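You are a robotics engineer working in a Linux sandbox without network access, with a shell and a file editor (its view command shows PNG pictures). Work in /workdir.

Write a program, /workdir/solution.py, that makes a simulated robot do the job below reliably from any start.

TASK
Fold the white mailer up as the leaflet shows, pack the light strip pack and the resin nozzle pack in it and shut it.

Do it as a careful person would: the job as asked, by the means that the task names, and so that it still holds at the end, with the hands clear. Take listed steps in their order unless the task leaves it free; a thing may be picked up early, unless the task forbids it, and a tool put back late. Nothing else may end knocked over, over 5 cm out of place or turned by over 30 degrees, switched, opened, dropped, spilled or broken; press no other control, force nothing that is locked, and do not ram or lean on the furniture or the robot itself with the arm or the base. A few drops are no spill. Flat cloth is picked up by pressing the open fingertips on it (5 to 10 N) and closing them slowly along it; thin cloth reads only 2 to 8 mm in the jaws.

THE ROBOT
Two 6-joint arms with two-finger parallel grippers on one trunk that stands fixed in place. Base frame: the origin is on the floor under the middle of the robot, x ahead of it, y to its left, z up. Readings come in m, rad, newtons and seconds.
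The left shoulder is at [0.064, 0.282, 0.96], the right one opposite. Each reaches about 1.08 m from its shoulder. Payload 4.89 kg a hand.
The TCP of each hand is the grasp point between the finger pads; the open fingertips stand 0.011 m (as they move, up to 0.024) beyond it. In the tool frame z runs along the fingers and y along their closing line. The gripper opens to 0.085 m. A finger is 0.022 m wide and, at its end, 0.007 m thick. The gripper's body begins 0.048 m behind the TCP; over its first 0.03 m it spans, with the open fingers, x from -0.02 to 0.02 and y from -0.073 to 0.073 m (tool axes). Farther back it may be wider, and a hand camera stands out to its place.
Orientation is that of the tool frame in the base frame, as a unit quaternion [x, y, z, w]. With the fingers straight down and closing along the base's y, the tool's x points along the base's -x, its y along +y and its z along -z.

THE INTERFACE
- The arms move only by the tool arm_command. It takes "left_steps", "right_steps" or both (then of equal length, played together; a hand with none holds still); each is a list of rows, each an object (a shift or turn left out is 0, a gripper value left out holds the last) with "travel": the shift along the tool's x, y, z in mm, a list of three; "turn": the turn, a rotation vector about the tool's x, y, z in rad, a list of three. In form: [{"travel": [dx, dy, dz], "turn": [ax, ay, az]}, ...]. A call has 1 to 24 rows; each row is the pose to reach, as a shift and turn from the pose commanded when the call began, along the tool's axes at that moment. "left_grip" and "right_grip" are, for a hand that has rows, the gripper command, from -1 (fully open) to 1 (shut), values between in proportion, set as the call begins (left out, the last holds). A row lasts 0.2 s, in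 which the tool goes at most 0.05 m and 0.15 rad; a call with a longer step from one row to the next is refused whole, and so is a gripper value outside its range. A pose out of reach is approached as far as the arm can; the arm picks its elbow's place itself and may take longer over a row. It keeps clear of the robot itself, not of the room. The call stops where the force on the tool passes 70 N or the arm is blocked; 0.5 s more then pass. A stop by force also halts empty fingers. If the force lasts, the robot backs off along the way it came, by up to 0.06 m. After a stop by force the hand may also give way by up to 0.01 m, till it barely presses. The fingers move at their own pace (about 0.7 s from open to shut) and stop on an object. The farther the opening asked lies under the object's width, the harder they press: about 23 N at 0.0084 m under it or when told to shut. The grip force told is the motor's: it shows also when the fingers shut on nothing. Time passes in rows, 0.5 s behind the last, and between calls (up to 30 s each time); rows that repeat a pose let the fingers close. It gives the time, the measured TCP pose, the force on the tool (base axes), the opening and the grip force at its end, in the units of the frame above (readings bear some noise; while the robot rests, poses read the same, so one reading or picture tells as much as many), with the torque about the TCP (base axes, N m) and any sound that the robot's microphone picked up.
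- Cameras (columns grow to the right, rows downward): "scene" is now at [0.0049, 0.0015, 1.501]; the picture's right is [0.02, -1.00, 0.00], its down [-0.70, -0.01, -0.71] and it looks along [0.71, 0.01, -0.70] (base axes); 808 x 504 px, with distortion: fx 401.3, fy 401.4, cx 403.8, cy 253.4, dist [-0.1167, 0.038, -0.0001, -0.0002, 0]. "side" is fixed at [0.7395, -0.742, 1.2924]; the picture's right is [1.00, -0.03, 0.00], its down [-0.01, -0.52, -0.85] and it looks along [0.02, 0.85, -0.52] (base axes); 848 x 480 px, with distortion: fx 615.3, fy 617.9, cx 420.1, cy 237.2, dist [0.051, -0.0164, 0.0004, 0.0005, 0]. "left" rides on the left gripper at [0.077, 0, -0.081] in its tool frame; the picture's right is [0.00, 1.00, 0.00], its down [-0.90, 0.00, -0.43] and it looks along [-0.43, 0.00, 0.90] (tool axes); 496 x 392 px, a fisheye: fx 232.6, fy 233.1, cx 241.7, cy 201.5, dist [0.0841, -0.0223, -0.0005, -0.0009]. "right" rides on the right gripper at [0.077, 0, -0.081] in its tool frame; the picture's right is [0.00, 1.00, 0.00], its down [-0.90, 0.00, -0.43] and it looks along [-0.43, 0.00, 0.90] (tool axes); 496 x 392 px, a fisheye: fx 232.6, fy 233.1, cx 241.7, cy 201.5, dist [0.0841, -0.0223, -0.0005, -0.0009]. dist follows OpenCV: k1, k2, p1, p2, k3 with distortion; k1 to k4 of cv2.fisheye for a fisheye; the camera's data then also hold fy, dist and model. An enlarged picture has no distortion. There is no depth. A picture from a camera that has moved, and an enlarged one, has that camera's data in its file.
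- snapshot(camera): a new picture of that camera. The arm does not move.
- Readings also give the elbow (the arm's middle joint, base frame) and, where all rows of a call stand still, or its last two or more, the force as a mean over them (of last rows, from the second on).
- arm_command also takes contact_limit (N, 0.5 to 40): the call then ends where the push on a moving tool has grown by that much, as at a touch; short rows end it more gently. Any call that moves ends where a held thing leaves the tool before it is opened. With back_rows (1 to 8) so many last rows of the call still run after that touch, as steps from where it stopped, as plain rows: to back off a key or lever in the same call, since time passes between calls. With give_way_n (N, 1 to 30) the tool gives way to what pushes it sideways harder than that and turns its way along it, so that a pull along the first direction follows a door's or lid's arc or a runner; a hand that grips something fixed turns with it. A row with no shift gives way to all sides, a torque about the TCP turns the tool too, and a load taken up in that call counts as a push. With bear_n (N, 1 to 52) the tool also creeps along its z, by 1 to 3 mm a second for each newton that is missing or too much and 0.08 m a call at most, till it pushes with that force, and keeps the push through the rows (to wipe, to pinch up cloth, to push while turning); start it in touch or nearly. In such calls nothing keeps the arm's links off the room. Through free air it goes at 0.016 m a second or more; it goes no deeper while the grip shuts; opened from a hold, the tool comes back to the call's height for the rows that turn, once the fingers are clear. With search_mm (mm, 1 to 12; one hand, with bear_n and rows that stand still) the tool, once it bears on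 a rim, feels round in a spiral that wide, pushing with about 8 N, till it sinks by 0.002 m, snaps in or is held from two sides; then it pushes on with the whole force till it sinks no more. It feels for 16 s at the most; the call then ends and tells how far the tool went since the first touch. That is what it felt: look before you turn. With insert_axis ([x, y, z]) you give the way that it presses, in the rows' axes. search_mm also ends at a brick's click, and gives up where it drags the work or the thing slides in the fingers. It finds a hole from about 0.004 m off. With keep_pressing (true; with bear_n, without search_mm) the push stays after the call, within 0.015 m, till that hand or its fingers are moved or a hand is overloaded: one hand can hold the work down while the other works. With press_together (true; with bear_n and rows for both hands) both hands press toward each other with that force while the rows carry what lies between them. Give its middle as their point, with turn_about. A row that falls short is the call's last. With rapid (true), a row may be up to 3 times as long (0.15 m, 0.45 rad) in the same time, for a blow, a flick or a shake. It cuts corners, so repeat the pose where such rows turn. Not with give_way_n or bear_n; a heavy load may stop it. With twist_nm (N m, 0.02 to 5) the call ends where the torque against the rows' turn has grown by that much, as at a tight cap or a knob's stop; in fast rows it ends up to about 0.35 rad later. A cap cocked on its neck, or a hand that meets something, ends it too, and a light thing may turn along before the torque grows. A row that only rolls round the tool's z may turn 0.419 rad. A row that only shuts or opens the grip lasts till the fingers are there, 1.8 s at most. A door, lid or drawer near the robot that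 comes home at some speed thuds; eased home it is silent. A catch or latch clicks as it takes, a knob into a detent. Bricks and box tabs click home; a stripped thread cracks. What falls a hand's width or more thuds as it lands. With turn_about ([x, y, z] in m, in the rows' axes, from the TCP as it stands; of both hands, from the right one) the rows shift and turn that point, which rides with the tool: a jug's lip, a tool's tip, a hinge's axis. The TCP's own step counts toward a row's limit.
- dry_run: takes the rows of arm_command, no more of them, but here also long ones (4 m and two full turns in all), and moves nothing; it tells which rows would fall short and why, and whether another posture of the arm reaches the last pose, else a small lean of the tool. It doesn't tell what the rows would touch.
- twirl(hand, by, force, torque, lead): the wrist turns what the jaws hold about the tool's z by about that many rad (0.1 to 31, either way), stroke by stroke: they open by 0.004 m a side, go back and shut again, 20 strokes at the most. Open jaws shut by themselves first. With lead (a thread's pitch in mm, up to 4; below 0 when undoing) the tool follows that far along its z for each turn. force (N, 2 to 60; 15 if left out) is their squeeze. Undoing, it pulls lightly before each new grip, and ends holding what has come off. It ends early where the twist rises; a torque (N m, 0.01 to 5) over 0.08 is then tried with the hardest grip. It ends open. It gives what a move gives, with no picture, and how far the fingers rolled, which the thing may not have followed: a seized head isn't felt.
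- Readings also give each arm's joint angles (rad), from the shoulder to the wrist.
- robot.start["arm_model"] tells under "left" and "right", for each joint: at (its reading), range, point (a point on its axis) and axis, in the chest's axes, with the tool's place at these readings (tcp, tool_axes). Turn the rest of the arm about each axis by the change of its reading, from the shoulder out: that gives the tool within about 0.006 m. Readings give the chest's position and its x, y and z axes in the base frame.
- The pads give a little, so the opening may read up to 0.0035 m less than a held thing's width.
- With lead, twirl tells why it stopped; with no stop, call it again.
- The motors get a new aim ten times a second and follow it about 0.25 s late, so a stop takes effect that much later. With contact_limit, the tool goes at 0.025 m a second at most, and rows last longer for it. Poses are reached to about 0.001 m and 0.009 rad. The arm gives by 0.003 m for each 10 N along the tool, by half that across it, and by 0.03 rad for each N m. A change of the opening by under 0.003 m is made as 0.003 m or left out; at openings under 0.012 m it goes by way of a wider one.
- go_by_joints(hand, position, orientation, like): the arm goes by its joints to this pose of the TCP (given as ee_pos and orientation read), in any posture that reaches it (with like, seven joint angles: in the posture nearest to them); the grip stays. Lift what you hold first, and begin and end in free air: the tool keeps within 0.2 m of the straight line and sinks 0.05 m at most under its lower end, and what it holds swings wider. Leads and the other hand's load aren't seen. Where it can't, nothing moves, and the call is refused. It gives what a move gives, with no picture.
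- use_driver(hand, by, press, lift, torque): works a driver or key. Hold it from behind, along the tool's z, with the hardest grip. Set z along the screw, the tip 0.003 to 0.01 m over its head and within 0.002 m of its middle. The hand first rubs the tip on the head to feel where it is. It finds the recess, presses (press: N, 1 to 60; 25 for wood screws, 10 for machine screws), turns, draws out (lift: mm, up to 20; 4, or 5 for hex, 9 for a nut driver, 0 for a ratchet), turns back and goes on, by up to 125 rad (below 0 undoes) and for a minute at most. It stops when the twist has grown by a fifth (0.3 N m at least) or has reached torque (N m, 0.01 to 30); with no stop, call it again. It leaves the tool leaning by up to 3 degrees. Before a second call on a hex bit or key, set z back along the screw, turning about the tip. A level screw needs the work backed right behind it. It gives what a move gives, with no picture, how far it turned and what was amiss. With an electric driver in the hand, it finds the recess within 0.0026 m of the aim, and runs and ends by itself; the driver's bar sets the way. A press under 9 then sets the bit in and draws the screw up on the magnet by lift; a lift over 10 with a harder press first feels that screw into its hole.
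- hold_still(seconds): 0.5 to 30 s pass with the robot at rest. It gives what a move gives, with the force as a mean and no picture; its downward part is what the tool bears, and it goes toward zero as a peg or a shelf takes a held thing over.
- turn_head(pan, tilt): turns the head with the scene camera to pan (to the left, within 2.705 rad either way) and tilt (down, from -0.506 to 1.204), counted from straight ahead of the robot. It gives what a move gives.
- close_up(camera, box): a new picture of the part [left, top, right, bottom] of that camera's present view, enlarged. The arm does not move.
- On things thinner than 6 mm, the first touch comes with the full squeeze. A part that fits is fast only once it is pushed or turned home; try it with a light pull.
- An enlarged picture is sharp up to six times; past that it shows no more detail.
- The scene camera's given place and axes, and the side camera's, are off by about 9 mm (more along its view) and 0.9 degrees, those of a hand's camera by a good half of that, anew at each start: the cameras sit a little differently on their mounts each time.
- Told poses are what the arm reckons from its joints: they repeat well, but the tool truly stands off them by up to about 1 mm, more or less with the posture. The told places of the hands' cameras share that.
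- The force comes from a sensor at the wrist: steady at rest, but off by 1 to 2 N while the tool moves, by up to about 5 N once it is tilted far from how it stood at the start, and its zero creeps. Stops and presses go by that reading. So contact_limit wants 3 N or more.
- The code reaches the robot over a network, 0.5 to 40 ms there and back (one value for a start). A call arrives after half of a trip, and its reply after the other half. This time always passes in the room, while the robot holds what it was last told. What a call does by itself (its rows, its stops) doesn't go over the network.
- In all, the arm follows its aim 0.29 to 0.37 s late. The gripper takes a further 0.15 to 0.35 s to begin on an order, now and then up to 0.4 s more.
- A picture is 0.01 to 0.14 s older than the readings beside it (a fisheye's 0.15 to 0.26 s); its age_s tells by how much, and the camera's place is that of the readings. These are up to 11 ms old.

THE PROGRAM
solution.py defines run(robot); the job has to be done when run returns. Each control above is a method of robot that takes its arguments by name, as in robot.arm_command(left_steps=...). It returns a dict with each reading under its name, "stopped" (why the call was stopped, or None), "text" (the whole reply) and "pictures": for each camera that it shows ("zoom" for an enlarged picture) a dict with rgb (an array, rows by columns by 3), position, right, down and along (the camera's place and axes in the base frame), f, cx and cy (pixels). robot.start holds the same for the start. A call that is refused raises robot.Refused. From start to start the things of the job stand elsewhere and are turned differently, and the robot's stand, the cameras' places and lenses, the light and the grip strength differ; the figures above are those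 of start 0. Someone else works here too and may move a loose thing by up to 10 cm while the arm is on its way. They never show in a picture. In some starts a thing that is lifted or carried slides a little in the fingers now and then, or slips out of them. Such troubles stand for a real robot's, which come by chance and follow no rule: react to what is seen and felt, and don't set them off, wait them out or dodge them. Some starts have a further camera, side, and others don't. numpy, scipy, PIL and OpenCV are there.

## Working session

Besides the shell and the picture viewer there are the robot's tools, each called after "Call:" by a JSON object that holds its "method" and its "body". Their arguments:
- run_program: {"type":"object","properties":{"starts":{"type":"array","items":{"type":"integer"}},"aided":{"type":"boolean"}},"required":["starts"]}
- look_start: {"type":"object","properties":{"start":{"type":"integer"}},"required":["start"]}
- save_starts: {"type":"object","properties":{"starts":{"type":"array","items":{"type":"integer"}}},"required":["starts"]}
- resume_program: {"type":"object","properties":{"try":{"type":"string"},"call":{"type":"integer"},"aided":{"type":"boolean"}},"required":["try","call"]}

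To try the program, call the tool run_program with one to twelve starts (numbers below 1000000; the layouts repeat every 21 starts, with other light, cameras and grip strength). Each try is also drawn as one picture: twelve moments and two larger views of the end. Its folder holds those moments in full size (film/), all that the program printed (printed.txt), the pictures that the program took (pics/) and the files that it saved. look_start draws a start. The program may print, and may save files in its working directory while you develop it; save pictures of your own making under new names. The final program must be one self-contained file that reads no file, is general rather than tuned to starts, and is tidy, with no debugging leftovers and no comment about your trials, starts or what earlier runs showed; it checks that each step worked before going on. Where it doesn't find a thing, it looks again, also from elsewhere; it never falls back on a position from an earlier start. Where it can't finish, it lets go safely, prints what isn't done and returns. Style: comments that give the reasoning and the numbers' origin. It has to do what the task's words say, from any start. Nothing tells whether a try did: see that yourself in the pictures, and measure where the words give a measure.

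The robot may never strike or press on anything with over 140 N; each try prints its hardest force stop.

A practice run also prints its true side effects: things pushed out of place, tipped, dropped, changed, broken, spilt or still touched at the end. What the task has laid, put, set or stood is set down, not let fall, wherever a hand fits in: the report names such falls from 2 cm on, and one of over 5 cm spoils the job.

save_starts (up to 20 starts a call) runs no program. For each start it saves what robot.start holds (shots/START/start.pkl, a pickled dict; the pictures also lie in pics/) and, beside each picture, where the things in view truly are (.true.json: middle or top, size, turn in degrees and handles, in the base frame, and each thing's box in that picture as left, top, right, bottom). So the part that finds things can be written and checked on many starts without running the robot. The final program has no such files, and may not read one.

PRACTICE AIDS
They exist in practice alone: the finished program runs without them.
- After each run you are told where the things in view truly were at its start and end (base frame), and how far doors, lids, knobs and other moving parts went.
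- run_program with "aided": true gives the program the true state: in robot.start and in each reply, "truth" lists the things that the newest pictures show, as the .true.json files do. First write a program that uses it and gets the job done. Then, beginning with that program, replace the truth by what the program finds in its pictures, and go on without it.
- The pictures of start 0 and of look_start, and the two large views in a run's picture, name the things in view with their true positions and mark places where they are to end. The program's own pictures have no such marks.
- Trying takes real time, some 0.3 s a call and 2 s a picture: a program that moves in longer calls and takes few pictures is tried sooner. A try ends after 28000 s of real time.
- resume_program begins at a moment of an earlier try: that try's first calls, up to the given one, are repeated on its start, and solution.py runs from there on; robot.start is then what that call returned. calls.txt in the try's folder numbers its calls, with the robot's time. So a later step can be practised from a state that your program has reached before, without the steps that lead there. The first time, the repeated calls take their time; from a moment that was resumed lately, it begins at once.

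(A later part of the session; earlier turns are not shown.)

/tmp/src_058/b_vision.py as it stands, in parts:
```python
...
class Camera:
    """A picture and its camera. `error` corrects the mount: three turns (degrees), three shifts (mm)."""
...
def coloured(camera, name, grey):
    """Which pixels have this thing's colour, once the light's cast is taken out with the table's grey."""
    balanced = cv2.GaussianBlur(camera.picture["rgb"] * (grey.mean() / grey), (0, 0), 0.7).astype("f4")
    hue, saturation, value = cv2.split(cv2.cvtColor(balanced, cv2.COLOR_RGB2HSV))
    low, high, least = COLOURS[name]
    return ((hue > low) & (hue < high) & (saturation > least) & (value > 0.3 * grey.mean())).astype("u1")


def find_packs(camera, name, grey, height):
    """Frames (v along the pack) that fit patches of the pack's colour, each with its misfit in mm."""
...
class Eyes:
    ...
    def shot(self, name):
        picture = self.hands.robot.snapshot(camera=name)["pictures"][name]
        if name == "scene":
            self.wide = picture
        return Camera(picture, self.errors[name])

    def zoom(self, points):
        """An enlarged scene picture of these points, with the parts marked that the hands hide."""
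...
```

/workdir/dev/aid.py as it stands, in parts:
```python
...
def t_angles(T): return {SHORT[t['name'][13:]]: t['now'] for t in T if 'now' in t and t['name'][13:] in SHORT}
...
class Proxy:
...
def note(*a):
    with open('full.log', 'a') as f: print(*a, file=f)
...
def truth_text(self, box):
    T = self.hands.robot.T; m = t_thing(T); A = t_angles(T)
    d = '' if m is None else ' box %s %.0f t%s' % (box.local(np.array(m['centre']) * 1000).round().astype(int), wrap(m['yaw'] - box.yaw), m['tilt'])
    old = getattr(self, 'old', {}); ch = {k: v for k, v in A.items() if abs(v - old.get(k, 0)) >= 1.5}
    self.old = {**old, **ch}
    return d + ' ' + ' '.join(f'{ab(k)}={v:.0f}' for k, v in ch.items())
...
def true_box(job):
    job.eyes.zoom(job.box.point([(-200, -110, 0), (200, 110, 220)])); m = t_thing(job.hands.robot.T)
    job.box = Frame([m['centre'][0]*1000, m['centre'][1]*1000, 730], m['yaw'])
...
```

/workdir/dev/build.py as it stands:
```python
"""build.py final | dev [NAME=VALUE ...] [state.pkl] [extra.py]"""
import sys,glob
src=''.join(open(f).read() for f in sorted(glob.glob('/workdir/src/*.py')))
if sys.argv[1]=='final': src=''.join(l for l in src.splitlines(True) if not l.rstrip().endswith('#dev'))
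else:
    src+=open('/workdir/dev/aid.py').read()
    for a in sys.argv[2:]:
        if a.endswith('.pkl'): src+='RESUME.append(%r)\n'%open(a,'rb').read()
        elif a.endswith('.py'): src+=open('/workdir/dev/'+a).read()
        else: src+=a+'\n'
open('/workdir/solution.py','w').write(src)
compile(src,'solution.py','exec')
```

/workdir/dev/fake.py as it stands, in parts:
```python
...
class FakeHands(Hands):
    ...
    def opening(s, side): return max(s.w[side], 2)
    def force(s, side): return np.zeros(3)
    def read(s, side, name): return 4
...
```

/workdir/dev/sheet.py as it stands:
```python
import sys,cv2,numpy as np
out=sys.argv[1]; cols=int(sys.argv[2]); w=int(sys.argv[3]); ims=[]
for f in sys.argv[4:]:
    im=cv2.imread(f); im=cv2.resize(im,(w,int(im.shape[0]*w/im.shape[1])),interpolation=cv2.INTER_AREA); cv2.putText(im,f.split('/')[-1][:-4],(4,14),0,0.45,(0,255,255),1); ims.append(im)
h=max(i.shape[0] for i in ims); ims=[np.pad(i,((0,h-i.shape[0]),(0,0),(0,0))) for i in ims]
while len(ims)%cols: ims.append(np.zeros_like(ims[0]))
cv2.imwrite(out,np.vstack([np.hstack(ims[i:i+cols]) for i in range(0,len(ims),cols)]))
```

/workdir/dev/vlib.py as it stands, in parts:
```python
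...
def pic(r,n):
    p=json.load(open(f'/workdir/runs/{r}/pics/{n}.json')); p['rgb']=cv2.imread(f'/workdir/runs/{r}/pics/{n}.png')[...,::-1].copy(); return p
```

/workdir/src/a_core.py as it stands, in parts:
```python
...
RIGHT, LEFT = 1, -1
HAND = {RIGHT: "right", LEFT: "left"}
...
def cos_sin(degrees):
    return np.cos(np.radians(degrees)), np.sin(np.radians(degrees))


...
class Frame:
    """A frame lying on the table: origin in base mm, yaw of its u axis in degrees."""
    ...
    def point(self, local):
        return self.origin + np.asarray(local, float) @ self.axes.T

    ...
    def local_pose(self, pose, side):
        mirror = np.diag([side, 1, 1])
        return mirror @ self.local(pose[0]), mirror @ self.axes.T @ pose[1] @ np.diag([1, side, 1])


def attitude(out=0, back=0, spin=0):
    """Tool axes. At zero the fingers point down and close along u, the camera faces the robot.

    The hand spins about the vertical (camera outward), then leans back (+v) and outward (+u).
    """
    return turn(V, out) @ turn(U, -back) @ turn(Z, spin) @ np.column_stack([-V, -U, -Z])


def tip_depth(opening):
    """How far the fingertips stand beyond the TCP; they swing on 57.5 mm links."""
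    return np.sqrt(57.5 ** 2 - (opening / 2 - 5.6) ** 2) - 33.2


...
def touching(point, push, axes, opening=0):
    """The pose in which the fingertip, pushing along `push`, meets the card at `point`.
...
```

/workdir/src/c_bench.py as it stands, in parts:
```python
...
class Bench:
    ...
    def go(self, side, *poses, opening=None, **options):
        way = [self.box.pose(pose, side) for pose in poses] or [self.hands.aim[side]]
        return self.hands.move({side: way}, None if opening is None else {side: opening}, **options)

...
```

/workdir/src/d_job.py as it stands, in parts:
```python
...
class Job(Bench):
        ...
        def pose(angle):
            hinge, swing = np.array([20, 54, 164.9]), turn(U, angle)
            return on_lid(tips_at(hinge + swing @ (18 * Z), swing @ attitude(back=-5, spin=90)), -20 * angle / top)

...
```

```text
The mailer is folded, packed and shut.

start 111: the program ran to its end; ended at 887 s after 427 calls; force stops 0; side effects: none; picture: runs/063_start111/film.png
truly, at the start (base frame, m): white mailer middle [0.749, -0.057, 0.731], turned -85.0 degrees; light strip pack middle [0.735, -0.316, 0.738], turned -42.0 degrees; white mailer inside top [0.753, -0.056, 0.733], turned -85.0 degrees; resin nozzle pack middle [0.893, -0.248, 0.738], turned -79.0 degrees; white mailer left front ear middle [0.657, 0.044, 0.731], turned to -0.0 degrees (shut 90.0, open 0.0); white mailer right inner wall middle [0.766, -0.239, 0.731], turned to 0.0 degrees (shut 90.0, open 0.0); white mailer left inner wall middle [0.731, 0.126, 0.731], turned to 0.0 degrees (shut 90.0, open 0.0); white mailer right wall top middle [0.763, -0.207, 0.731], turned to 0.0 degrees (shut 90.0, open 0.0); white mailer left wall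 top middle [0.735, 0.094, 0.731], turned to 0.0 degrees (shut 90.0, open 0.0); white mailer right front ear middle [0.677, -0.173, 0.731], turned to -0.0 degrees (shut 90.0, open 0.0); white mailer left outer wall middle [0.738, 0.061, 0.731], turned to -0.0 degrees (shut 90.0, open 0.0); white mailer right outer wall middle [0.76, -0.174, 0.731], turned to -0.0 degrees (shut 90.0, open 0.0); white mailer front wall middle [0.666, -0.064, 0.731], turned to 0.0 degrees (shut 90.0, open 0.0); water bottle middle [0.36, -0.7, 0.976], turned -180.0 degrees; white mailer left back ear middle [0.82, 0.059, 0.731], turned to 0.0 degrees (shut 90.0, open 0.0); white mailer right back ear middle [0.841, -0.157, 0.731], turned to 0.0 degrees (shut 90.0, open 0.0)
truly, at the end (base frame, m): white mailer middle [0.703, 0.047, 0.731], turned -90.0 degrees; light strip pack middle [0.702, 0.0, 0.741], turned 0.0 degrees; white mailer inside top [0.707, 0.047, 0.733], turned -90.0 degrees; resin nozzle pack middle [0.703, 0.066, 0.741], turned -179.0 degrees; water bottle middle [0.36, -0.7, 0.976], turned -180.0 degrees; blue polish bottle middle [0.67, 0.725, 0.767], turned -90.0 degrees; white paint jar middle [0.48, -0.71, 0.69], turned -105.0 degrees; duster middle [0.836, 0.466, 0.746], its own corners [[0.791, 0.57, 0.733], [0.886, 0.51, 0.733], [0.779, 0.372, 0.733], [0.861, 0.462, 0.747]], 27% lying open; white mailer left wall top middle [0.702, 0.132, 0.791], turned to 87.3 degrees (shut 90.0, open 0.0); white mailer left front ear middle [0.672, 0.132, 0.76], turned to 89.5 degrees (shut 90.0, open 0.0)
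truly, parts that move: white mailer left front ear turns from 90 (shut) to 0 (open) degrees: -0 at the start, -18.2 to 150.4 on the way, 89.5 at the end; white mailer right inner wall turns from 90 (shut) to 0 (open) degrees: 0 at the start, 0 to 104.2 on the way, 87.3 at the end; white mailer left inner wall turns from 90 (shut) to 0 (open) degrees: 0 at the start, 0 to 116.6 on the way, 92 at the end; white mailer right wall top turns from 90 (shut) to 0 (open) degrees: 0 at the start, -0.2 to 99.5 on the way, 92 at the end; white mailer left wall top turns from 90 (shut) to 0 (open) degrees: 0 at the start, -0.3 to 88.8 on the way, 87.3 at the end; white mailer right front ear turns from 90 (shut) to 0 (open) degrees: -0 at the start, -18.2 to 147.1 on the way, 89.5 at the end; white mailer left outer wall turns from 90 (shut) to 0 (open) degrees: -0 at the start, -0 to 92 on the way, 89.5 at the end; white mailer right outer wall turns from 90 (shut) to 0 (open) degrees: -0 at the start, -0 to 90.4 on the way, 89.5 at the end
While trying to pack the light strip pack: the fingers find no room beside the light strip pack.
While trying to pack the light strip pack: a hand was stopped (stopped in row 6 (right hand): the held thing left the tool; the commanded pose is now the measured one).
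The mailer is folded, packed and shut.

start 112: the program ran to its end; ended at 1030 s after 472 calls; force stops 1, the hardest at 70 N; side effects: none; picture: runs/063_start112/film.png
truly, at the start (base frame, m): white mailer middle [0.8, -0.012, 0.731], turned 42.0 degrees; light strip pack middle [0.81, -0.276, 0.738], turned 71.0 degrees; white mailer inside top [0.798, -0.009, 0.733], turned 42.0 degrees; resin nozzle pack middle [0.986, -0.298, 0.738], turned 64.0 degrees; white mailer tuck flap middle [0.637, 0.168, 0.731], turned to -0.0 degrees (shut 90.0, open 0.0); white mailer left lid wing middle [0.616, 0.045, 0.731], turned to 0.0 degrees (shut 90.0, open 0.0); white mailer lid middle [0.689, 0.11, 0.731], turned to -0.0 degrees (shut 90.0, open 0.0); white mailer left inner wall middle [0.664, -0.135, 0.731], turned to 0.0 degrees (shut 90.0, open 0.0); white mailer left front ear middle [0.775, -0.146, 0.731], turned to -0.0 degrees (shut 90.0, open 0.0); white mailer left wall top middle [0.688, -0.113, 0.731], turned to 0.0 degrees (shut 90.0, open 0.0); white mailer right lid wing middle [0.762, 0.177, 0.731], turned to 0.0 degrees (shut 90.0, open 0.0); white mailer left back ear middle [0.665, -0.024, 0.731], turned to 0.0 degrees (shut 90.0, open 0.0); white mailer back wall middle [0.744, 0.05, 0.731], turned to -0.0 degrees (shut 90.0, open 0.0); white mailer left outer wall middle [0.713, -0.091, 0.731], turned to -0.0 degrees (shut 90.0, open 0.0); water bottle cap middle [0.36, -0.7, 1.051], turned 180.0 degrees; water bottle middle [0.36, -0.7, 0.976], turned 180.0 degrees
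truly, at the end (base frame, m): white mailer middle [0.704, 0.047, 0.731], turned -89.0 degrees; light strip pack middle [0.706, 0.001, 0.741], turned 1.0 degrees; white mailer inside top [0.708, 0.047, 0.733], turned -89.0 degrees; resin nozzle pack middle [0.705, 0.067, 0.741], turned 1.0 degrees; water bottle middle [0.36, -0.7, 0.976], turned 180.0 degrees; water bottle cap middle [0.36, -0.7, 1.051], turned 180.0 degrees; blue polish bottle middle [0.67, 0.725, 0.767], turned -90.0 degrees; white paint jar cap middle [0.48, -0.71, 0.707], turned -105.0 degrees; white paint jar middle [0.48, -0.71, 0.69], turned -105.0 degrees; duster middle [0.836, 0.465, 0.746], its own corners [[0.791, 0.57, 0.733], [0.886, 0.509, 0.733], [0.779, 0.371, 0.733], [0.861, 0.462, 0.747]], 27% lying open; rinsing glass middle [0.36, -0.84, 0.938], turned 180.0 degrees; blue paint jar cap middle [0.38, -0.73, 0.707], turned -105.0 degrees; white mailer left wall top middle [0.703, 0.132, 0.791], turned to 89.4 degrees (shut 90.0, open 0.0); yellow paint jar cap middle [0.28, -0.71, 0.707], turned -105.0 degrees; white mailer left front ear middle [0.673, 0.132, 0.76], turned to 89.5 degrees (shut 90.0, open 0.0)
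truly, parts that move: white mailer tuck flap turns from 90 (shut) to 0 (open) degrees: -0 at the start, -0 to 119.1 on the way, 88 at the end; white mailer left lid wing turns from 90 (shut) to 0 (open) degrees: 0 at the start, 0 to 153.5 on the way, 91.6 at the end; white mailer lid turns from 90 (shut) to 0 (open) degrees: -0 at the start, -26.2 to 91.5 on the way, 91.5 at the end; white mailer left inner wall turns from 90 (shut) to 0 (open) degrees: 0 at the start, 0 to 110.7 on the way, 89.9 at the end; white mailer left front ear turns from 90 (shut) to 0 (open) degrees: -0 at the start, -17.5 to 145.4 on the way, 89.5 at the end; white mailer left wall top turns from 90 (shut) to 0 (open) degrees: 0 at the start, -0.2 to 90.8 on the way, 89.4 at the end; white mailer right lid wing turns from 90 (shut) to 0 (open) degrees: 0 at the start, 0 to 153 on the way, 91.3 at the end; white mailer left back ear turns from 90 (shut) to 0 (open) degrees: 0 at the start, -16.9 to 147.2 on the way, 89.5 at the end
While trying to fold the front and back walls: a hand was stopped (stopped in row 10 (right hand): the force on the tool passed its limit at 70 N (the readings are from after the stop); the commanded pose is now the measured one).
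The mailer is folded, packed and shut.

start 113: the program ran to its end; ended at 981 s after 447 calls; force stops 0; side effects: none; picture: runs/063_start113/film.png
truly, at the start (base frame, m): white mailer middle [0.821, 0.107, 0.732], turned 67.0 degrees; light strip pack middle [0.869, -0.229, 0.738], turned 62.0 degrees; white mailer inside top [0.817, 0.109, 0.734], turned 67.0 degrees; resin nozzle pack middle [0.707, -0.334, 0.738], turned -102.0 degrees; white mailer tuck flap middle [0.596, 0.202, 0.733], turned to -0.0 degrees (shut 90.0, open 0.0); white mailer lid middle [0.668, 0.172, 0.733], turned to 0.0 degrees (shut 90.0, open 0.0); white mailer left lid wing middle [0.629, 0.081, 0.732], turned to -0.0 degrees (shut 90.0, open 0.0); white mailer right lid wing middle [0.706, 0.263, 0.733], turned to 0.0 degrees (shut 90.0, open 0.0); white mailer back wall middle [0.743, 0.14, 0.733], turned to 0.0 degrees (shut 90.0, open 0.0); white mailer left back ear middle [0.703, 0.039, 0.732], turned to 0.0 degrees (shut 90.0, open 0.0); white mailer left inner wall middle [0.749, -0.061, 0.732], turned to 0.0 degrees (shut 90.0, open 0.0); white mailer right back ear middle [0.787, 0.239, 0.733], turned to -0.0 degrees (shut 90.0, open 0.0)
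truly, at the end (base frame, m): white mailer middle [0.702, 0.049, 0.731], turned -90.0 degrees; light strip pack middle [0.702, 0.003, 0.741], turned -1.0 degrees; white mailer inside top [0.706, 0.049, 0.733], turned -90.0 degrees; resin nozzle pack middle [0.703, 0.069, 0.741], turned -180.0 degrees; water bottle middle [0.36, -0.7, 0.976], turned 180.0 degrees; water bottle cap middle [0.36, -0.7, 1.051], turned 180.0 degrees; blue polish bottle middle [0.67, 0.725, 0.767], turned -90.0 degrees; white paint jar middle [0.48, -0.71, 0.69], turned -105.0 degrees; duster middle [0.836, 0.465, 0.746], its own corners [[0.791, 0.57, 0.733], [0.886, 0.509, 0.733], [0.779, 0.371, 0.733], [0.861, 0.462, 0.747]], 27% lying open; white mailer left wall top middle [0.701, 0.135, 0.791], turned to 88.0 degrees (shut 90.0, open 0.0); white mailer left front ear middle [0.671, 0.134, 0.76], turned to 89.5 degrees (shut 90.0, open 0.0); white mailer left outer wall middle [0.701, 0.138, 0.761], turned to 89.5 degrees (shut 90.0, open 0.0)
truly, parts that move: white mailer tuck flap turns from 90 (shut) to 0 (open) degrees: -0 at the start, -0 to 122.6 on the way, 88 at the end; white mailer lid turns from 90 (shut) to 0 (open) degrees: 0 at the start, -26.9 to 91.5 on the way, 91.5 at the end; white mailer left lid wing turns from 90 (shut) to 0 (open) degrees: -0 at the start, -0 to 154.8 on the way, 92.4 at the end; white mailer right lid wing turns from 90 (shut) to 0 (open) degrees: 0 at the start, 0 to 153.2 on the way, 91.4 at the end; white mailer back wall turns from 90 (shut) to 0 (open) degrees: 0 at the start, 0 to 144.9 on the way, 91 at the end; white mailer left back ear turns from 90 (shut) to 0 (open) degrees: 0 at the start, -19.9 to 148.8 on the way, 89.5 at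 the end; white mailer left inner wall turns from 90 (shut) to 0 (open) degrees: 0 at the start, 0 to 110 on the way, 91.3 at the end; white mailer right back ear turns from 90 (shut) to 0 (open) degrees: -0 at the start, -19.9 to 146.3 on the way, 89.5 at the end
The mailer is folded, packed and shut.

start 114: the program ran to its end; ended at 123 s after 94 calls; force stops 0; side effects: none; picture: runs/063_start114/film.png
truly, at the start (base frame, m): white mailer middle [0.765, 0.146, 0.733], turned -25.0 degrees; light strip pack middle [0.693, -0.212, 0.738], turned -21.0 degrees; white mailer inside top [0.767, 0.149, 0.735], turned -25.0 degrees; resin nozzle pack middle [0.712, -0.092, 0.738], turned -15.0 degrees; white mailer left inner wall middle [0.599, 0.223, 0.733], turned to -0.1 degrees (shut 90.0, open 0.0); white mailer left wall top middle [0.629, 0.21, 0.733], turned to -0.2 degrees (shut 90.0, open 0.0); white mailer left back ear middle [0.702, 0.266, 0.735], turned to 0.0 degrees (shut 90.0, open 0.0); white mailer left outer wall middle [0.658, 0.196, 0.733], turned to -1.1 degrees (shut 90.0, open 0.0); white mailer left lid wing middle [0.746, 0.338, 0.738], turned to 0.1 degrees (shut 90.0, open 0.0); white mailer left front ear middle [0.632, 0.118, 0.733], turned to -0.0 degrees (shut 90.0, open 0.0); white mailer back wall middle [0.801, 0.222, 0.734], turned to 1.1 degrees (shut 90.0, open 0.0); white mailer lid middle [0.835, 0.296, 0.738], turned to 0.8 degrees (shut 90.0, open 0.0); duster middle [0.822, 0.461, 0.75], its own corners [[0.791, 0.572, 0.733], [0.885, 0.507, 0.733], [0.776, 0.365, 0.733], [0.843, 0.452, 0.753]], 26% lying open; white mailer front wall middle [0.73, 0.071, 0.732], turned to 0.3 degrees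 (shut 90.0, open 0.0); white mailer tuck flap middle [0.868, 0.366, 0.741], turned to 0.1 degrees (shut 90.0, open 0.0); white mailer right front ear middle [0.829, 0.025, 0.732], turned to 0.8 degrees (shut 90.0, open 0.0)
truly, at the end (base frame, m): white mailer middle [0.765, 0.146, 0.733], turned -25.0 degrees; light strip pack middle [0.696, -0.265, 0.738], turned 0.0 degrees; white mailer inside top [0.767, 0.149, 0.735], turned -25.0 degrees; resin nozzle pack middle [0.712, -0.092, 0.738], turned -15.0 degrees; water bottle middle [0.36, -0.7, 0.976], turned 180.0 degrees; blue polish bottle middle [0.67, 0.725, 0.767], turned -90.0 degrees; white mailer left lid wing middle [0.746, 0.338, 0.738], turned to 0.1 degrees (shut 90.0, open 0.0); duster middle [0.822, 0.461, 0.75], its own corners [[0.791, 0.572, 0.733], [0.885, 0.507, 0.733], [0.776, 0.365, 0.733], [0.843, 0.452, 0.753]], 26% lying open; white mailer left inner wall middle [0.599, 0.223, 0.733], turned to -0.1 degrees (shut 90.0, open 0.0); white mailer left back ear middle [0.702, 0.266, 0.735], turned to 0.0 degrees (shut 90.0, open 0.0); white paint jar middle [0.48, -0.71, 0.69], turned -105.0 degrees; white mailer left wall top middle [0.629, 0.21, 0.733], turned to -0.2 degrees (shut 90.0, open 0.0); white mailer left outer wall middle [0.658, 0.196, 0.733], turned to -1.1 degrees (shut 90.0, open 0.0); white mailer tuck flap middle [0.868, 0.366, 0.741], turned to 0.1 degrees (shut 90.0, open 0.0); white mailer lid middle [0.835, 0.296, 0.738], turned to 0.8 degrees (shut 90.0, open 0.0)
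truly, parts that move: white mailer left inner wall turns from 90 (shut) to 0 (open) degrees: -0.1 at the start, -0.1 to -0.1 on the way, -0.1 at the end; white mailer left wall top turns from 90 (shut) to 0 (open) degrees: -0.2 at the start, -0.2 to -0.2 on the way, -0.2 at the end; white mailer left back ear turns from 90 (shut) to 0 (open) degrees: 0 at the start, 0 to 0 on the way, 0 at the end; white mailer left outer wall turns from 90 (shut) to 0 (open) degrees: -1.1 at the start, -1.1 to -1.1 on the way, -1.1 at the end; white mailer left lid wing turns from 90 (shut) to 0 (open) degrees: 0.1 at the start, 0.1 to 0.1 on the way, 0.1 at the end; white mailer left front ear turns from 90 (shut) to 0 (open) degrees: -0 at the start, -0 to -0 on the way, -0 at the end; white mailer back wall turns from 90 (shut) to 0 (open) degrees: 1.1 at the start, 1.1 to 1.1 on the way, 1.1 at the end; white mailer lid turns from 90 (shut) to 0 (open) degrees: 0.8 at the start, 0.8 to 0.8 on the way, 0.8 at the end
While trying to lay the blank at the table's edge: the resin nozzle pack is not where it was.
While trying to lay the blank at the table's edge: the resin nozzle pack is not where it was.
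While trying to lay the blank at the table's edge: the resin nozzle pack is not where it was.
While trying to lay the blank at the table's edge: the resin nozzle pack is not where it was.
Not done: lay the blank at the table's edge; fold the front and back walls; fold the right ears; fold the left ears; fold and lock the left wall; fold and lock the right wall; pack the light strip pack; pack the resin nozzle pack; fold the lid's right wing; fold the lid's left wing; shut the lid

start 115: the program ran to its end; ended at 771 s after 401 calls; force stops 0; side effects: none; picture: runs/063_start115/film.png
truly, at the start (base frame, m): white mailer middle [0.736, 0.091, 0.731], turned -92.0 degrees; light strip pack middle [0.675, -0.221, 0.738], turned 55.0 degrees; white mailer inside top [0.74, 0.091, 0.733], turned -92.0 degrees; resin nozzle pack middle [0.89, -0.333, 0.738], turned 32.0 degrees; white mailer left front ear middle [0.658, 0.203, 0.731], turned to -0.0 degrees (shut 90.0, open 0.0); white mailer front wall middle [0.653, 0.094, 0.731], turned to -0.0 degrees (shut 90.0, open 0.0); white mailer right inner wall middle [0.729, -0.092, 0.732], turned to 0.0 degrees (shut 90.0, open 0.0); white mailer left outer wall middle [0.741, 0.209, 0.732], turned to 1.1 degrees (shut 90.0, open 0.0); white mailer right wall top middle [0.73, -0.06, 0.732], turned to 0.0 degrees (shut 90.0, open 0.0); white mailer left wall top middle [0.742, 0.242, 0.733], turned to 0.0 degrees (shut 90.0, open 0.0); white mailer left inner wall middle [0.743, 0.274, 0.733], turned to 0.0 degrees (shut 90.0, open 0.0); white mailer right front ear middle [0.65, -0.015, 0.732], turned to 0.0 degrees (shut 90.0, open 0.0); white mailer right outer wall middle [0.732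, -0.027, 0.732], turned to 0.1 degrees (shut 90.0, open 0.0); white mailer left back ear middle [0.822, 0.196, 0.731], turned to 0.0 degrees (shut 90.0, open 0.0); white mailer right back ear middle [0.814, -0.021, 0.732], turned to 0.0 degrees (shut 90.0, open 0.0)
truly, at the end (base frame, m): white mailer middle [0.689, 0.05, 0.731], turned -90.0 degrees; light strip pack middle [0.689, 0.002, 0.741], turned 0.0 degrees; white mailer inside top [0.693, 0.05, 0.733], turned -90.0 degrees; resin nozzle pack middle [0.89, -0.333, 0.738], turned 32.0 degrees; water bottle middle [0.36, -0.7, 0.976], turned 180.0 degrees; water bottle cap middle [0.36, -0.7, 1.051], turned 180.0 degrees; blue polish bottle middle [0.67, 0.725, 0.767], turned -90.0 degrees; white paint jar cap middle [0.48, -0.71, 0.707], turned -105.0 degrees; white paint jar middle [0.48, -0.71, 0.69], turned -105.0 degrees; duster middle [0.836, 0.465, 0.746], its own corners [[0.791, 0.57, 0.733], [0.886, 0.509, 0.733], [0.779, 0.371, 0.733], [0.861, 0.462, 0.747]], 27% lying open; rinsing glass middle [0.36, -0.84, 0.938], turned 180.0 degrees; blue paint jar cap middle [0.38, -0.73, 0.707], turned -105.0 degrees; white mailer left lid wing middle [0.754, 0.148, 0.842], turned to 0.1 degrees (shut 90.0, open 0.0); white mailer left wall top middle [0.689, 0.135, 0.791], turned to 87.4 degrees (shut 90.0, open 0.0); white mailer left front ear middle [0.658, 0.135, 0.76], turned to 89.5 degrees (shut 90.0, open 0.0); yellow paint jar cap middle [0.28, -0.71, 0.707], turned -105.0 degrees
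truly, parts that move: white mailer left front ear turns from 90 (shut) to 0 (open) degrees: -0 at the start, -20.3 to 146.5 on the way, 89.5 at the end; white mailer front wall turns from 90 (shut) to 0 (open) degrees: -0 at the start, -0 to 143.6 on the way, 89.3 at the end; white mailer right inner wall turns from 90 (shut) to 0 (open) degrees: 0 at the start, 0 to 109.6 on the way, 89.2 at the end; white mailer left outer wall turns from 90 (shut) to 0 (open) degrees: 1.1 at the start, -0 to 91.4 on the way, 89.5 at the end; white mailer right wall top turns from 90 (shut) to 0 (open) degrees: 0 at the start, -0.1 to 99.5 on the way, 90.1 at the end; white mailer left wall top turns from 90 (shut) to 0 (open) degrees: 0 at the start, -0.2 to 88.7 on the way, 87.4 at the end; white mailer left inner wall turns from 90 (shut) to 0 (open) degrees: 0 at the start, 0 to 113.6 on the way, 91.9 at the end; white mailer right front ear turns from 90 (shut) to 0 (open) degrees: 0 at the start, -20.3 to 149 on the way, 89.5 at the end
While trying to pack the resin nozzle pack: the resin nozzle pack is not where it was.
While trying to pack the resin nozzle pack: the resin nozzle pack is not where it was.
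While trying to pack the resin nozzle pack: the resin nozzle pack is not where it was.
While trying to pack the resin nozzle pack: the resin nozzle pack is not where it was.
Not done: pack the resin nozzle pack; fold the lid's right wing; fold the lid's left wing; shut the lid

start 116: the program ran to its end; ended at 1037 s after 493 calls; force stops 0; side effects: none; picture: runs/063_start116/film.png
truly, at the start (base frame, m): white mailer middle [0.86, 0.031, 0.731], turned 114.0 degrees; light strip pack middle [0.78, -0.272, 0.738], turned 107.0 degrees; white mailer inside top [0.856, 0.03, 0.733], turned 114.0 degrees; resin nozzle pack middle [0.993, -0.312, 0.738], turned 27.0 degrees; white mailer right lid wing middle [0.668, 0.052, 0.731], turned to 0.0 degrees (shut 90.0, open 0.0); white mailer right back ear middle [0.74, 0.096, 0.731], turned to 0.0 degrees (shut 90.0, open 0.0); white mailer tuck flap middle [0.638, -0.07, 0.731], turned to -0.0 degrees (shut 90.0, open 0.0); white mailer right inner wall middle [0.784, 0.198, 0.731], turned to 0.0 degrees (shut 90.0, open 0.0); white mailer left lid wing middle [0.749, -0.127, 0.731], turned to 0.0 degrees (shut 90.0, open 0.0); white mailer lid middle [0.709, -0.037, 0.731], turned to -0.0 degrees (shut 90.0, open 0.0); white mailer right wall top middle [0.797, 0.169, 0.731], turned to 0.0 degrees (shut 90.0, open 0.0); white mailer right outer wall middle [0.811, 0.139, 0.731], turned to -0.0 degrees (shut 90.0, open 0.0); white mailer back wall middle [0.784, -0.003, 0.731], turned to -0.0 degrees (shut 90.0, open 0.0); white mailer left back ear middle [0.83, -0.102, 0.731], turned to 0.0 degrees (shut 90.0, open 0.0); white mailer right front ear middle [0.89, 0.164, 0.731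], turned to -0.0 degrees (shut 90.0, open 0.0); water bottle middle [0.46, -0.7, 0.976], turned 180.0 degrees
truly, at the end (base frame, m): white mailer middle [0.763, 0.046, 0.731], turned -88.0 degrees; light strip pack middle [0.768, 0.001, 0.741], turned -176.0 degrees; white mailer inside top [0.767, 0.046, 0.733], turned -88.0 degrees; resin nozzle pack middle [0.762, 0.066, 0.741], turned 2.0 degrees; water bottle middle [0.46, -0.7, 0.976], turned 180.0 degrees; white paint jar cap middle [0.58, -0.71, 0.707], turned -105.0 degrees; blue paint jar cap middle [0.48, -0.73, 0.707], turned -105.0 degrees; white paint jar middle [0.58, -0.71, 0.69], turned -105.0 degrees; yellow paint jar cap middle [0.38, -0.71, 0.707], turned -105.0 degrees; blue paint jar middle [0.48, -0.73, 0.69], turned -105.0 degrees; blue polish bottle middle [0.77, 0.725, 0.767], turned -90.0 degrees; yellow paint jar middle [0.38, -0.71, 0.69], turned -105.0 degrees; paint drawer middle [0.42, -0.757, 0.698], slid to 0.0 (shut 0.0, open 0.33); hull grey paint jar cap middle [0.28, -0.73, 0.707], turned -105.0 degrees
truly, parts that move: white mailer right lid wing turns from 90 (shut) to 0 (open) degrees: 0 at the start, 0 to 151.8 on the way, 90.5 at the end; white mailer right back ear turns from 90 (shut) to 0 (open) degrees: 0 at the start, -13.1 to 144.9 on the way, 89.5 at the end; white mailer tuck flap turns from 90 (shut) to 0 (open) degrees: -0 at the start, -0 to 109 on the way, 88.3 at the end; white mailer right inner wall turns from 90 (shut) to 0 (open) degrees: 0 at the start, 0 to 109.2 on the way, 88.7 at the end; white mailer left lid wing turns from 90 (shut) to 0 (open) degrees: 0 at the start, 0 to 153.6 on the way, 91.6 at the end; white mailer lid turns from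 90 (shut) to 0 (open) degrees: -0 at the start, -25.6 to 91.2 on the way, 91.2 at the end; white mailer right wall top turns from 90 (shut) to 0 (open) degrees: 0 at the start, -0.3 to 99.6 on the way, 90.6 at the end; white mailer right outer wall turns from 90 (shut) to 0 (open) degrees: -0 at the start, -0 to 90.4 on the way, 89.5 at the end
While trying to pack the light strip pack: the pack has slipped out of the jaws.
While trying to shut the lid: a hand was stopped (out of reach).
The mailer is folded, packed and shut.
```

```bash
cd /workdir; ls runs/063_start105/pics | tail -30; ls runs/063_start109/pics | tail -22; grep -n "" runs/063_start112/calls.txt | sed -n 1,3p | cut -c1-300
```

```text
038_zoom.json
038_zoom.png
039_zoom.json
039_zoom.png
040_zoom.json
040_zoom.png
044_right.json
044_right.png
047_right.json
047_right.png
056_zoom.json
056_zoom.png
057_zoom.json
057_zoom.png
058_zoom.json
058_zoom.png
062_right.json
062_right.png
065_right.json
065_right.png
074_zoom.json
074_zoom.png
075_zoom.json
075_zoom.png
076_zoom.json
076_zoom.png
080_right.json
080_right.png
083_right.json
083_right.png
430_right.json
430_right.png
433_right.json
433_right.png
436_right.json
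436_right.png
445_zoom.json
445_zoom.png
446_zoom.json
446_zoom.png
447_zoom.json
447_zoom.png
449_zoom.json
449_zoom.png
455_zoom.json
455_zoom.png
459_right.json
459_right.png
462_right.json
462_right.png
465_right.json
465_right.png
1:1 2.3 s arm_command
2:2 2.4 s snapshot
3:3 2.9 s close_up
```

```bash
cd /workdir; python3 dev/sheet.py /tmp/s.png 3 496 runs/063_start105/pics/080_right.png runs/063_start105/pics/083_right.png runs/063_start109/pics/459_right.png runs/063_start109/pics/462_right.png runs/063_start109/pics/465_right.png $(ls runs/063_start115/pics/*_right.png | tail -1)
```

```text
(no output)
```

View /tmp/s.png

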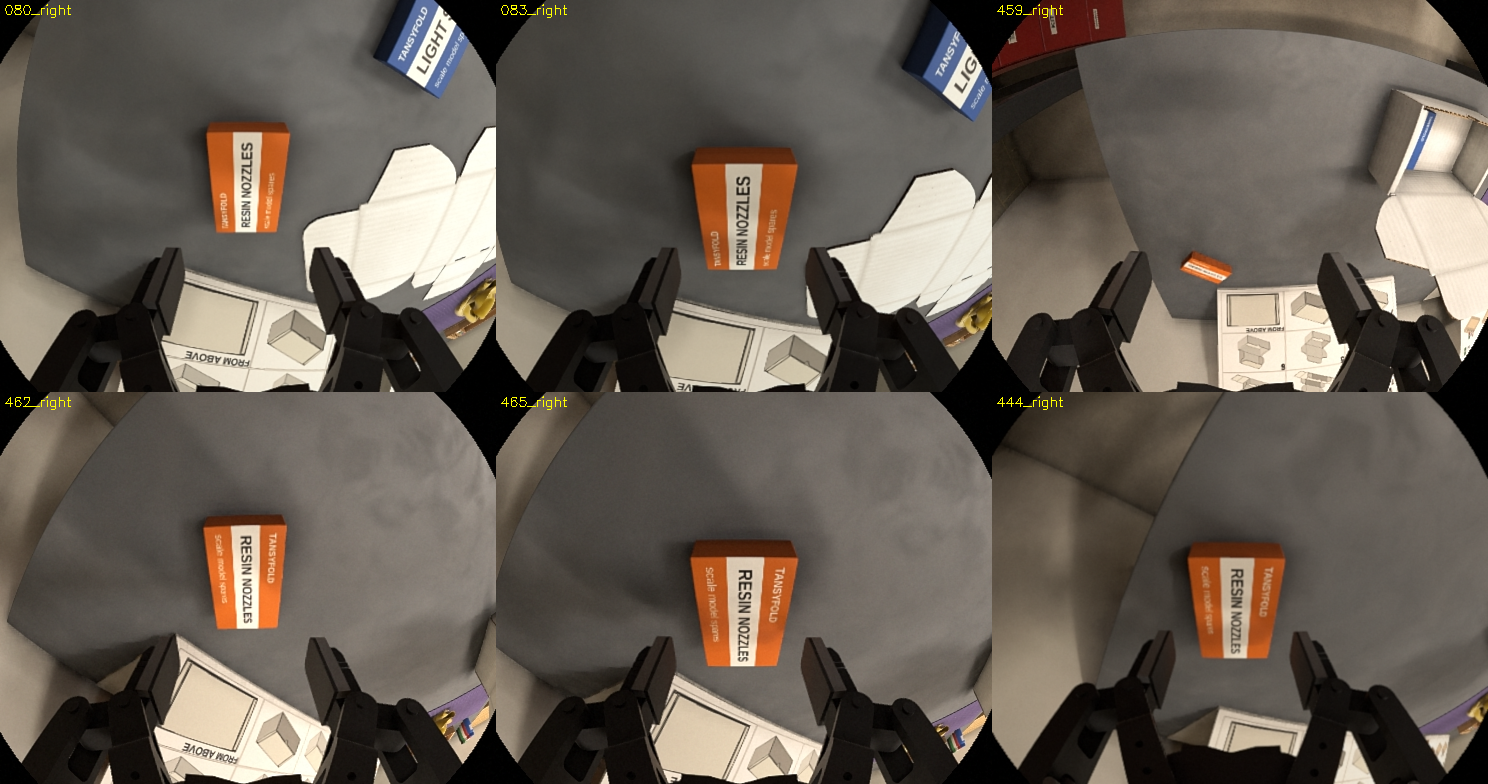

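```bash
cd /workdir; cat dev/vlib.py | head -40; cat runs/063_start105/pics/083_right.json | head -c 600; echo; tail -42 runs/063_start109/calls.txt | awk '{printf "%s %s %s; ", $1,$2,$4}'
```

```text
import sys,glob,pickle,json,time,numpy as np,cv2
sys.path.insert(0,'/workdir/dev')
exec(''.join(open(f).read() for f in sorted(glob.glob('/workdir/src/*.py'))))
np.set_printoptions(precision=2,suppress=True,linewidth=200)
def overlay(cam,m,k=1.0,reach=2):
    im=cv2.resize(cam.picture['rgb'][...,::-1],None,fx=k,fy=k,interpolation=cv2.INTER_CUBIC).copy()
    sh,f,px,st=m.edges(cam); off,s=find_steps(cam,px[sh],st[sh],reach)
    for p,q in zip(px[sh],s): cv2.circle(im,tuple(int(v) for v in np.round(((p+0.5)*k-0.5)*8)),10,(0,200,0) if q>0.5 else (0,0,255),-1,cv2.LINE_AA,3)
    return im
def true_frame(T):
    # averages all flat panel centres for finer resolution
    m=[t for t in T if t['name']=='white mailer'][0]; c=np.array(m['centre'])*1000
    loc={'inner wall':(183.0,0),'wall top':(150.6,0),'outer wall':(117.6,0)}
    P=[(0,0)];Q=[c[:2]]
    for t in T:
        n=t['name'].replace('white mailer ','')
        if abs(t.get('now',9))>2: continue
        p={'front wall':(0,-83.6),'back wall':(0,83.6),'lid':(0,165.35),'tuck flap':(0,243.9)}.get(n)
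        for k,v in loc.items():
            if n.endswith(k): p=(v[0]*(1 if n.startswith('right') else -1),0)
        if p: P.append(p);Q.append(np.array(t['centre'][:2])*1000)
    P=np.array(P,float)@[1,1j];Q=np.array(Q)@[1,1j]
    if len(P)<3: return Frame([*c[:2],730],m['yaw'])
    r=((Q-Q.mean())*(P-P.mean()).conj()).sum(); r/=abs(r); o=Q.mean()-r*P.mean()
    return Frame([o.real,o.imag,730],np.degrees(np.angle(r)))
def stream(r):
    f=open(f'/workdir/runs/{r}/data.pkl','rb'); out=[]
    while True:
        try: out.append(pickle.load(f))
        except EOFError: return out
def fat(p):
    p=dict(p); p['rgb']=cv2.imdecode(p['rgb'],1)
    if 'hands' in p: p['hands']=cv2.imdecode(p['hands'],0)
    return p
def pic(r,n):
    p=json.load(open(f'/workdir/runs/{r}/pics/{n}.json')); p['rgb']=cv2.imread(f'/workdir/runs/{r}/pics/{n}.png')[...,::-1].copy(); return p
{"position": [0.8383, -0.2788, 0.8427], "right": [-0.6032, 0.7977, 0.0012], "down": [0.6045, 0.4561, 0.6531], "along": [0.5203, 0.3945, -0.7574], "f": 232.6, "cx": 241.7, "cy": 201.5, "fy": 233.1, "dist": [0.0841, -0.0223, -0.0005, -0.0009], "model": "fisheye", "age_s": 0.233}
383 781.9 arm_command; 384 783.0 arm_command; 385 783.0 snapshot; 386 784.4 arm_command; 387 785.5 arm_command; 388 785.5 snapshot; 389 786.4 arm_command; 390 788.1 arm_command; 391 790.6 arm_command; 392 792.6 arm_command; 393 794.7 arm_command; 394 797.4 arm_command; 395 800.7 arm_command; 396 801.7 hold_still; 397 801.7 close_up; 398 801.9 close_up; 399 801.9 close_up; 400 807.0 arm_command; 401 807.0 close_up; 402 811.6 arm_command; 403 814.5 arm_command; 404 816.6 arm_command; 405 819.4 arm_command; 406 819.4 close_up; 407 820.5 arm_command; 408 821.8 arm_command; 409 822.9 arm_command; 410 822.9 snapshot; 411 825.6 arm_command; 412 826.7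 arm_command; 413 826.7 snapshot; 414 828.1 arm_command; 415 829.1 arm_command; 416 829.2 snapshot; 417 830.1 arm_command; 418 831.8 arm_command; 419 834.3 arm_command; 420 836.4 arm_command; 421 838.4 arm_command; 422 841.1 arm_command; 423 844.4 arm_command; 424 845.4 hold_still; 
```

```bash
cd /workdir; cat > /tmp/v1.py <<'EOF'
exec(open('/workdir/dev/vlib.py').read())
ims=[]
for r,n in (('063_start105','080_right'),('063_start105','083_right'),('063_start109','462_right'),('063_start109','465_right'),('063_start115','444_right')):
    p=pic(r,n); cam=Camera(p,np.zeros(6)); grey=np.median(p['rgb'][100:200,60:160].reshape(-1,3),0)+1.0
    if '109' in r: grey=np.median(p['rgb'][60:200,320:420].reshape(-1,3),0)+1.0
    if '115' in r: grey=np.median(p['rgb'][60:200,320:420].reshape(-1,3),0)+1.0
    f=find_packs(cam,'resin nozzle pack',grey,730)
    print(r,n,grey,[(round(m,1),fr.origin.round(1),round(fr.yaw)) for m,fr in f], cam.position, cam.axes[:,2])
    m=coloured(cam,'resin nozzle pack',grey); im=p['rgb'][...,::-1].copy(); im[m>0]=(0,255,0); ims.append(im)
cv2.imwrite('/tmp/s.png',np.vstack([np.hstack(ims[:3]),np.hstack(ims[3:]+[0*ims[0]])]))
EOF
python3 /tmp/v1.py; grep -h "  grip " runs/05[6-9]_*/full.log | awk '{print $2,$3}' | sort -n | tr '\n' ';'
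```

```text
063_start105 080_right [82. 79. 73.] [(np.float64(2.2), array([ 915.3, -216.9,  730. ]), 128)] [ 838.2 -279.6  877.5] [ 0.52  0.39 -0.76]
063_start105 083_right [69. 67. 62.] [(np.float64(6.7), array([ 915.9, -216.2,  730. ]), 127)] [ 838.3 -278.8  842.7] [ 0.52  0.39 -0.76]
063_start109 462_right [128. 120. 112.] [(np.float64(1.7), array([ 964.4, -273.6,  730. ]), 145)] [ 908.4 -353.7  873.2] [ 0.39  0.52 -0.76]
063_start109 465_right [118. 111. 103.] [(np.float64(2.0), array([ 964.6, -273.3,  730. ]), 145)] [ 910.6 -355.2  837.7] [ 0.37  0.54 -0.76]
063_start115 444_right [100.  94.  87.] [(np.float64(5.1), array([ 892.6, -329.2,  730. ]), 126)] [ 808.8 -385.4  839.6] [ 0.55  0.35 -0.76]
47.1 1.7:;47.5 2.9:;47.5 3.6:;47.5 4.0:;47.5 4.0:;47.5 4.1:;47.5 4.2:;47.5 4.9:;47.5 5.0:;47.5 5.4:;47.5 5.6:;47.6 3.6:;47.6 3.8:;47.6 4.3:;47.6 4.4:;47.6 4.5:;47.6 4.5:;47.6 4.5:;47.6 4.7:;47.6 4.8:;47.6 4.8:;47.6 4.9:;47.6 5.2:;47.6 5.5:;47.6 5.6:;47.7 2.6:;47.7 2.7:;47.7 3.6:;47.7 4.2:;47.7 4.8:;47.7 4.9:;47.7 5.2:;47.7 5.7:;47.7 5.8:;47.9 3.4:;47.9 5.5:;47.9 8.3:;48.0 2.7:;48.0 2.9:;48.0 3.0:;48.0 3.0:;48.0 3.1:;48.0 3.3:;48.0 3.7:;48.0 3.8:;48.0 4.0:;48.0 4.0:;48.0 4.4:;48.0 4.8:;48.0 6.0:;48.0 6.4:;48.1 4.0:;48.1 4.3:;48.1 5.0:;48.6 10.3:;48.7 10.1:;
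```

View /tmp/s.png

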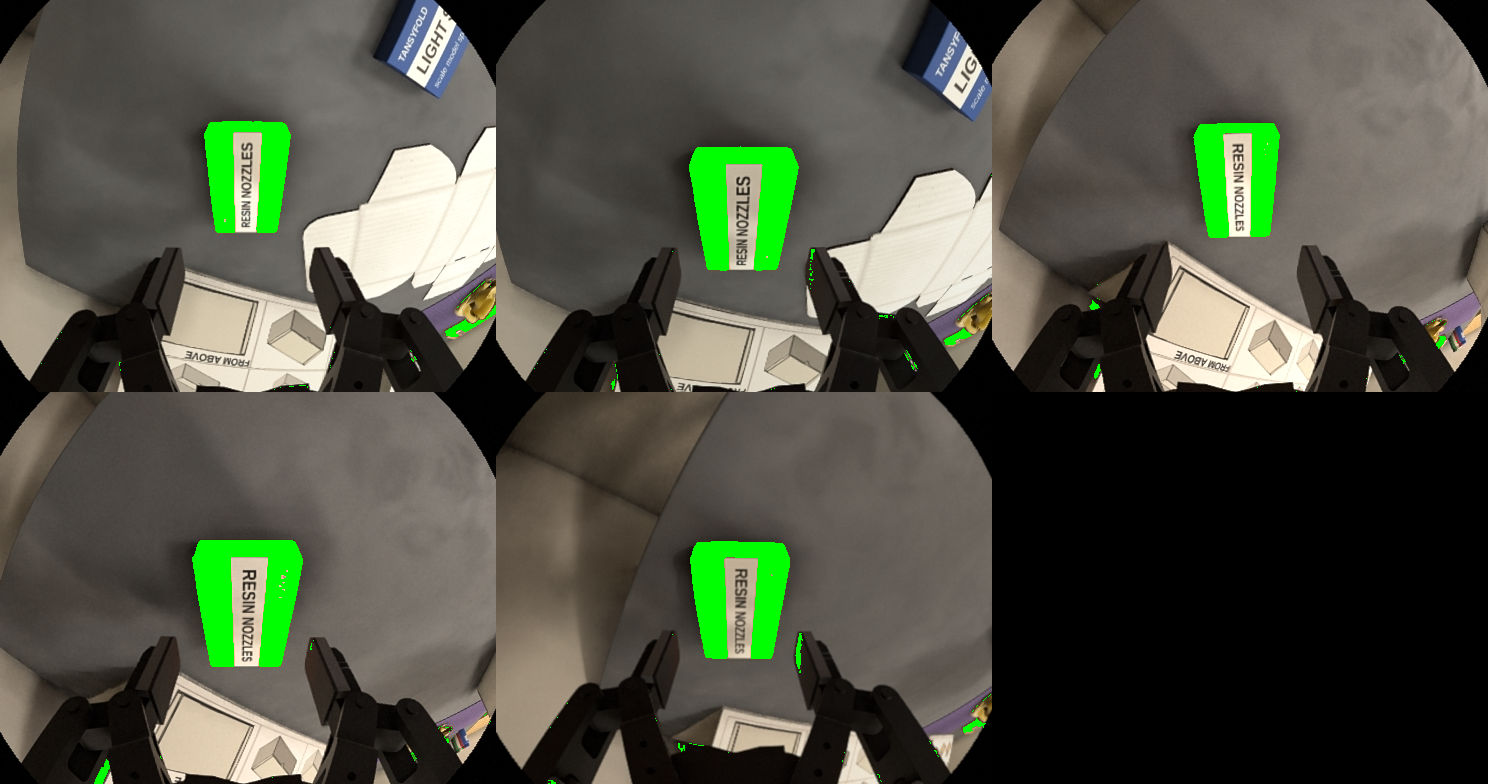

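```bash
cd /workdir; ls runs/063_start112 runs/063_start112/film; awk '{printf "%s %s %s; ", $1,$2,substr($4,1,4)}' runs/063_start112/calls.txt | cut -d';' -f60-150; echo; cat runs/063_start112/printed.txt
```

```text
runs/063_start112:
calls.txt
film
film.png
pics
printed.txt
solution.py

runs/063_start112/film:
00_0s.png
01_23s.png
02_61s.png
03_101s.png
04_155s.png
05_227s.png
06_355s.png
07_495s.png
08_646s.png
09_756s.png
10_887s.png
11_1030s.png
 60 93.8 clos; 61 97.9 arm_; 62 97.9 clos; 63 101.3 arm_; 64 103.2 arm_; 65 105.7 arm_; 66 105.7 clos; 67 111.4 arm_; 68 116.9 arm_; 69 121.4 arm_; 70 123.0 arm_; 71 124.1 arm_; 72 127.8 arm_; 73 127.8 clos; 74 128.0 clos; 75 128.1 clos; 76 132.4 arm_; 77 132.5 clos; 78 135.9 arm_; 79 137.8 arm_; 80 140.3 arm_; 81 140.3 clos; 82 145.9 arm_; 83 148.0 arm_; 84 149.1 arm_; 85 150.4 arm_; 86 151.5 arm_; 87 155.1 arm_; 88 155.2 clos; 89 155.4 clos; 90 158.7 arm_; 91 159.7 arm_; 92 159.8 snap; 93 165.3 arm_; 94 166.3 arm_; 95 166.4 snap; 96 169.7 arm_; 97 170.7 arm_; 98 170.8 snap; 99 174.3 arm_; 100 174.3 clos; 101 174.9 clos; 102 179.0 arm_; 103 179.0 clos; 104 182.4 arm_; 105 184.1 arm_; 106 186.6 arm_; 107 186.6 clos; 108 191.5 arm_; 109 192.7 arm_; 110 198.4 arm_; 111 200.2 arm_; 112 203.1 arm_; 113 204.2 arm_; 114 205.4 arm_; 115 206.7 arm_; 116 208.4 arm_; 117 210.1 arm_; 118 213.2 arm_; 119 216.6 arm_; 120 218.5 arm_; 121 220.9 arm_; 122 221.0 clos; 123 226.6 arm_; 124 227.9 arm_; 125 233.4 arm_; 126 235.5 arm_; 127 237.9 arm_; 128 241.0 arm_; 129 243.4 arm_; 130 245.9 arm_; 131 248.6 arm_; 132 252.1 arm_; 133 253.1 hold; 134 253.2 clos; 135 254.8 arm_; 136 258.6 arm_; 137 258.7 clos; 138 262.1 arm_; 139 264.5 arm_; 140 265.8 arm_; 141 267.9 arm_; 142 270.4 arm_; 143 273.6 arm_; 144 273.7 clos; 145 278.3 arm_; 146 281.8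 arm_; 147 283.5 arm_; 148 286.0 arm_; 149 286.0 clos; 150 291.1 arm_

While trying to fold the front and back walls: a hand was stopped (stopped in row 10 (right hand): the force on the tool passed its limit at 70 N (the readings are from after the stop); the commanded pose is now the measured one).
The mailer is folded, packed and shut.
```

```bash
cd /workdir; cat > dev/x7.py <<'EOF'
def run(robot):
    p = Proxy(robot); job = Job(p); H = job.hands
    job.eyes.shot('scene'); job.box = Frame([662, 49, 730], -90); true_box(job)
    note(job.box.origin, job.box.yaw, t_angles(p.T))
    def show(tag):
        for s in HAND:
            q, R = job.box.local_pose(H.pose(s), RIGHT); w = H.opening(s)
            note(tag, HAND[s], (q + R @ [0, 0, tip_depth(w)]).round(1), 'w%.0f' % w, 'F', (job.box.axes.T @ H.force(s)).round(1), 'T', H.read(s, 'ft_torque'), 'q', H.read(s, 'joint angles'))
    show('start')
    for c in ('left', 'right', 'side'):
        try: robot.snapshot(camera=c)
        except Exception: pass
    def push(angle):
        c, s = cos_sin(angle)
        return touching(np.array([35, -54 - 45 * c, 1.4 + 45 * s]), s * V + c * Z, attitude(out=30, back=np.interp(angle, (30, 130), (-35, -15))))
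    for a in range(133, 160, 3):
        try: job.go(LEFT, push(a), step=3, still=2)
        except Trouble as t: note(t); break
        finally:
            job.eyes.zoom(job.box.point([(-200, -110, 0), (200, 110, 220)])); show(a); note('   ', truth_text(job, job.box))
EOF
python3 dev/build.py dev x7.py
```

```text
(no output)
```

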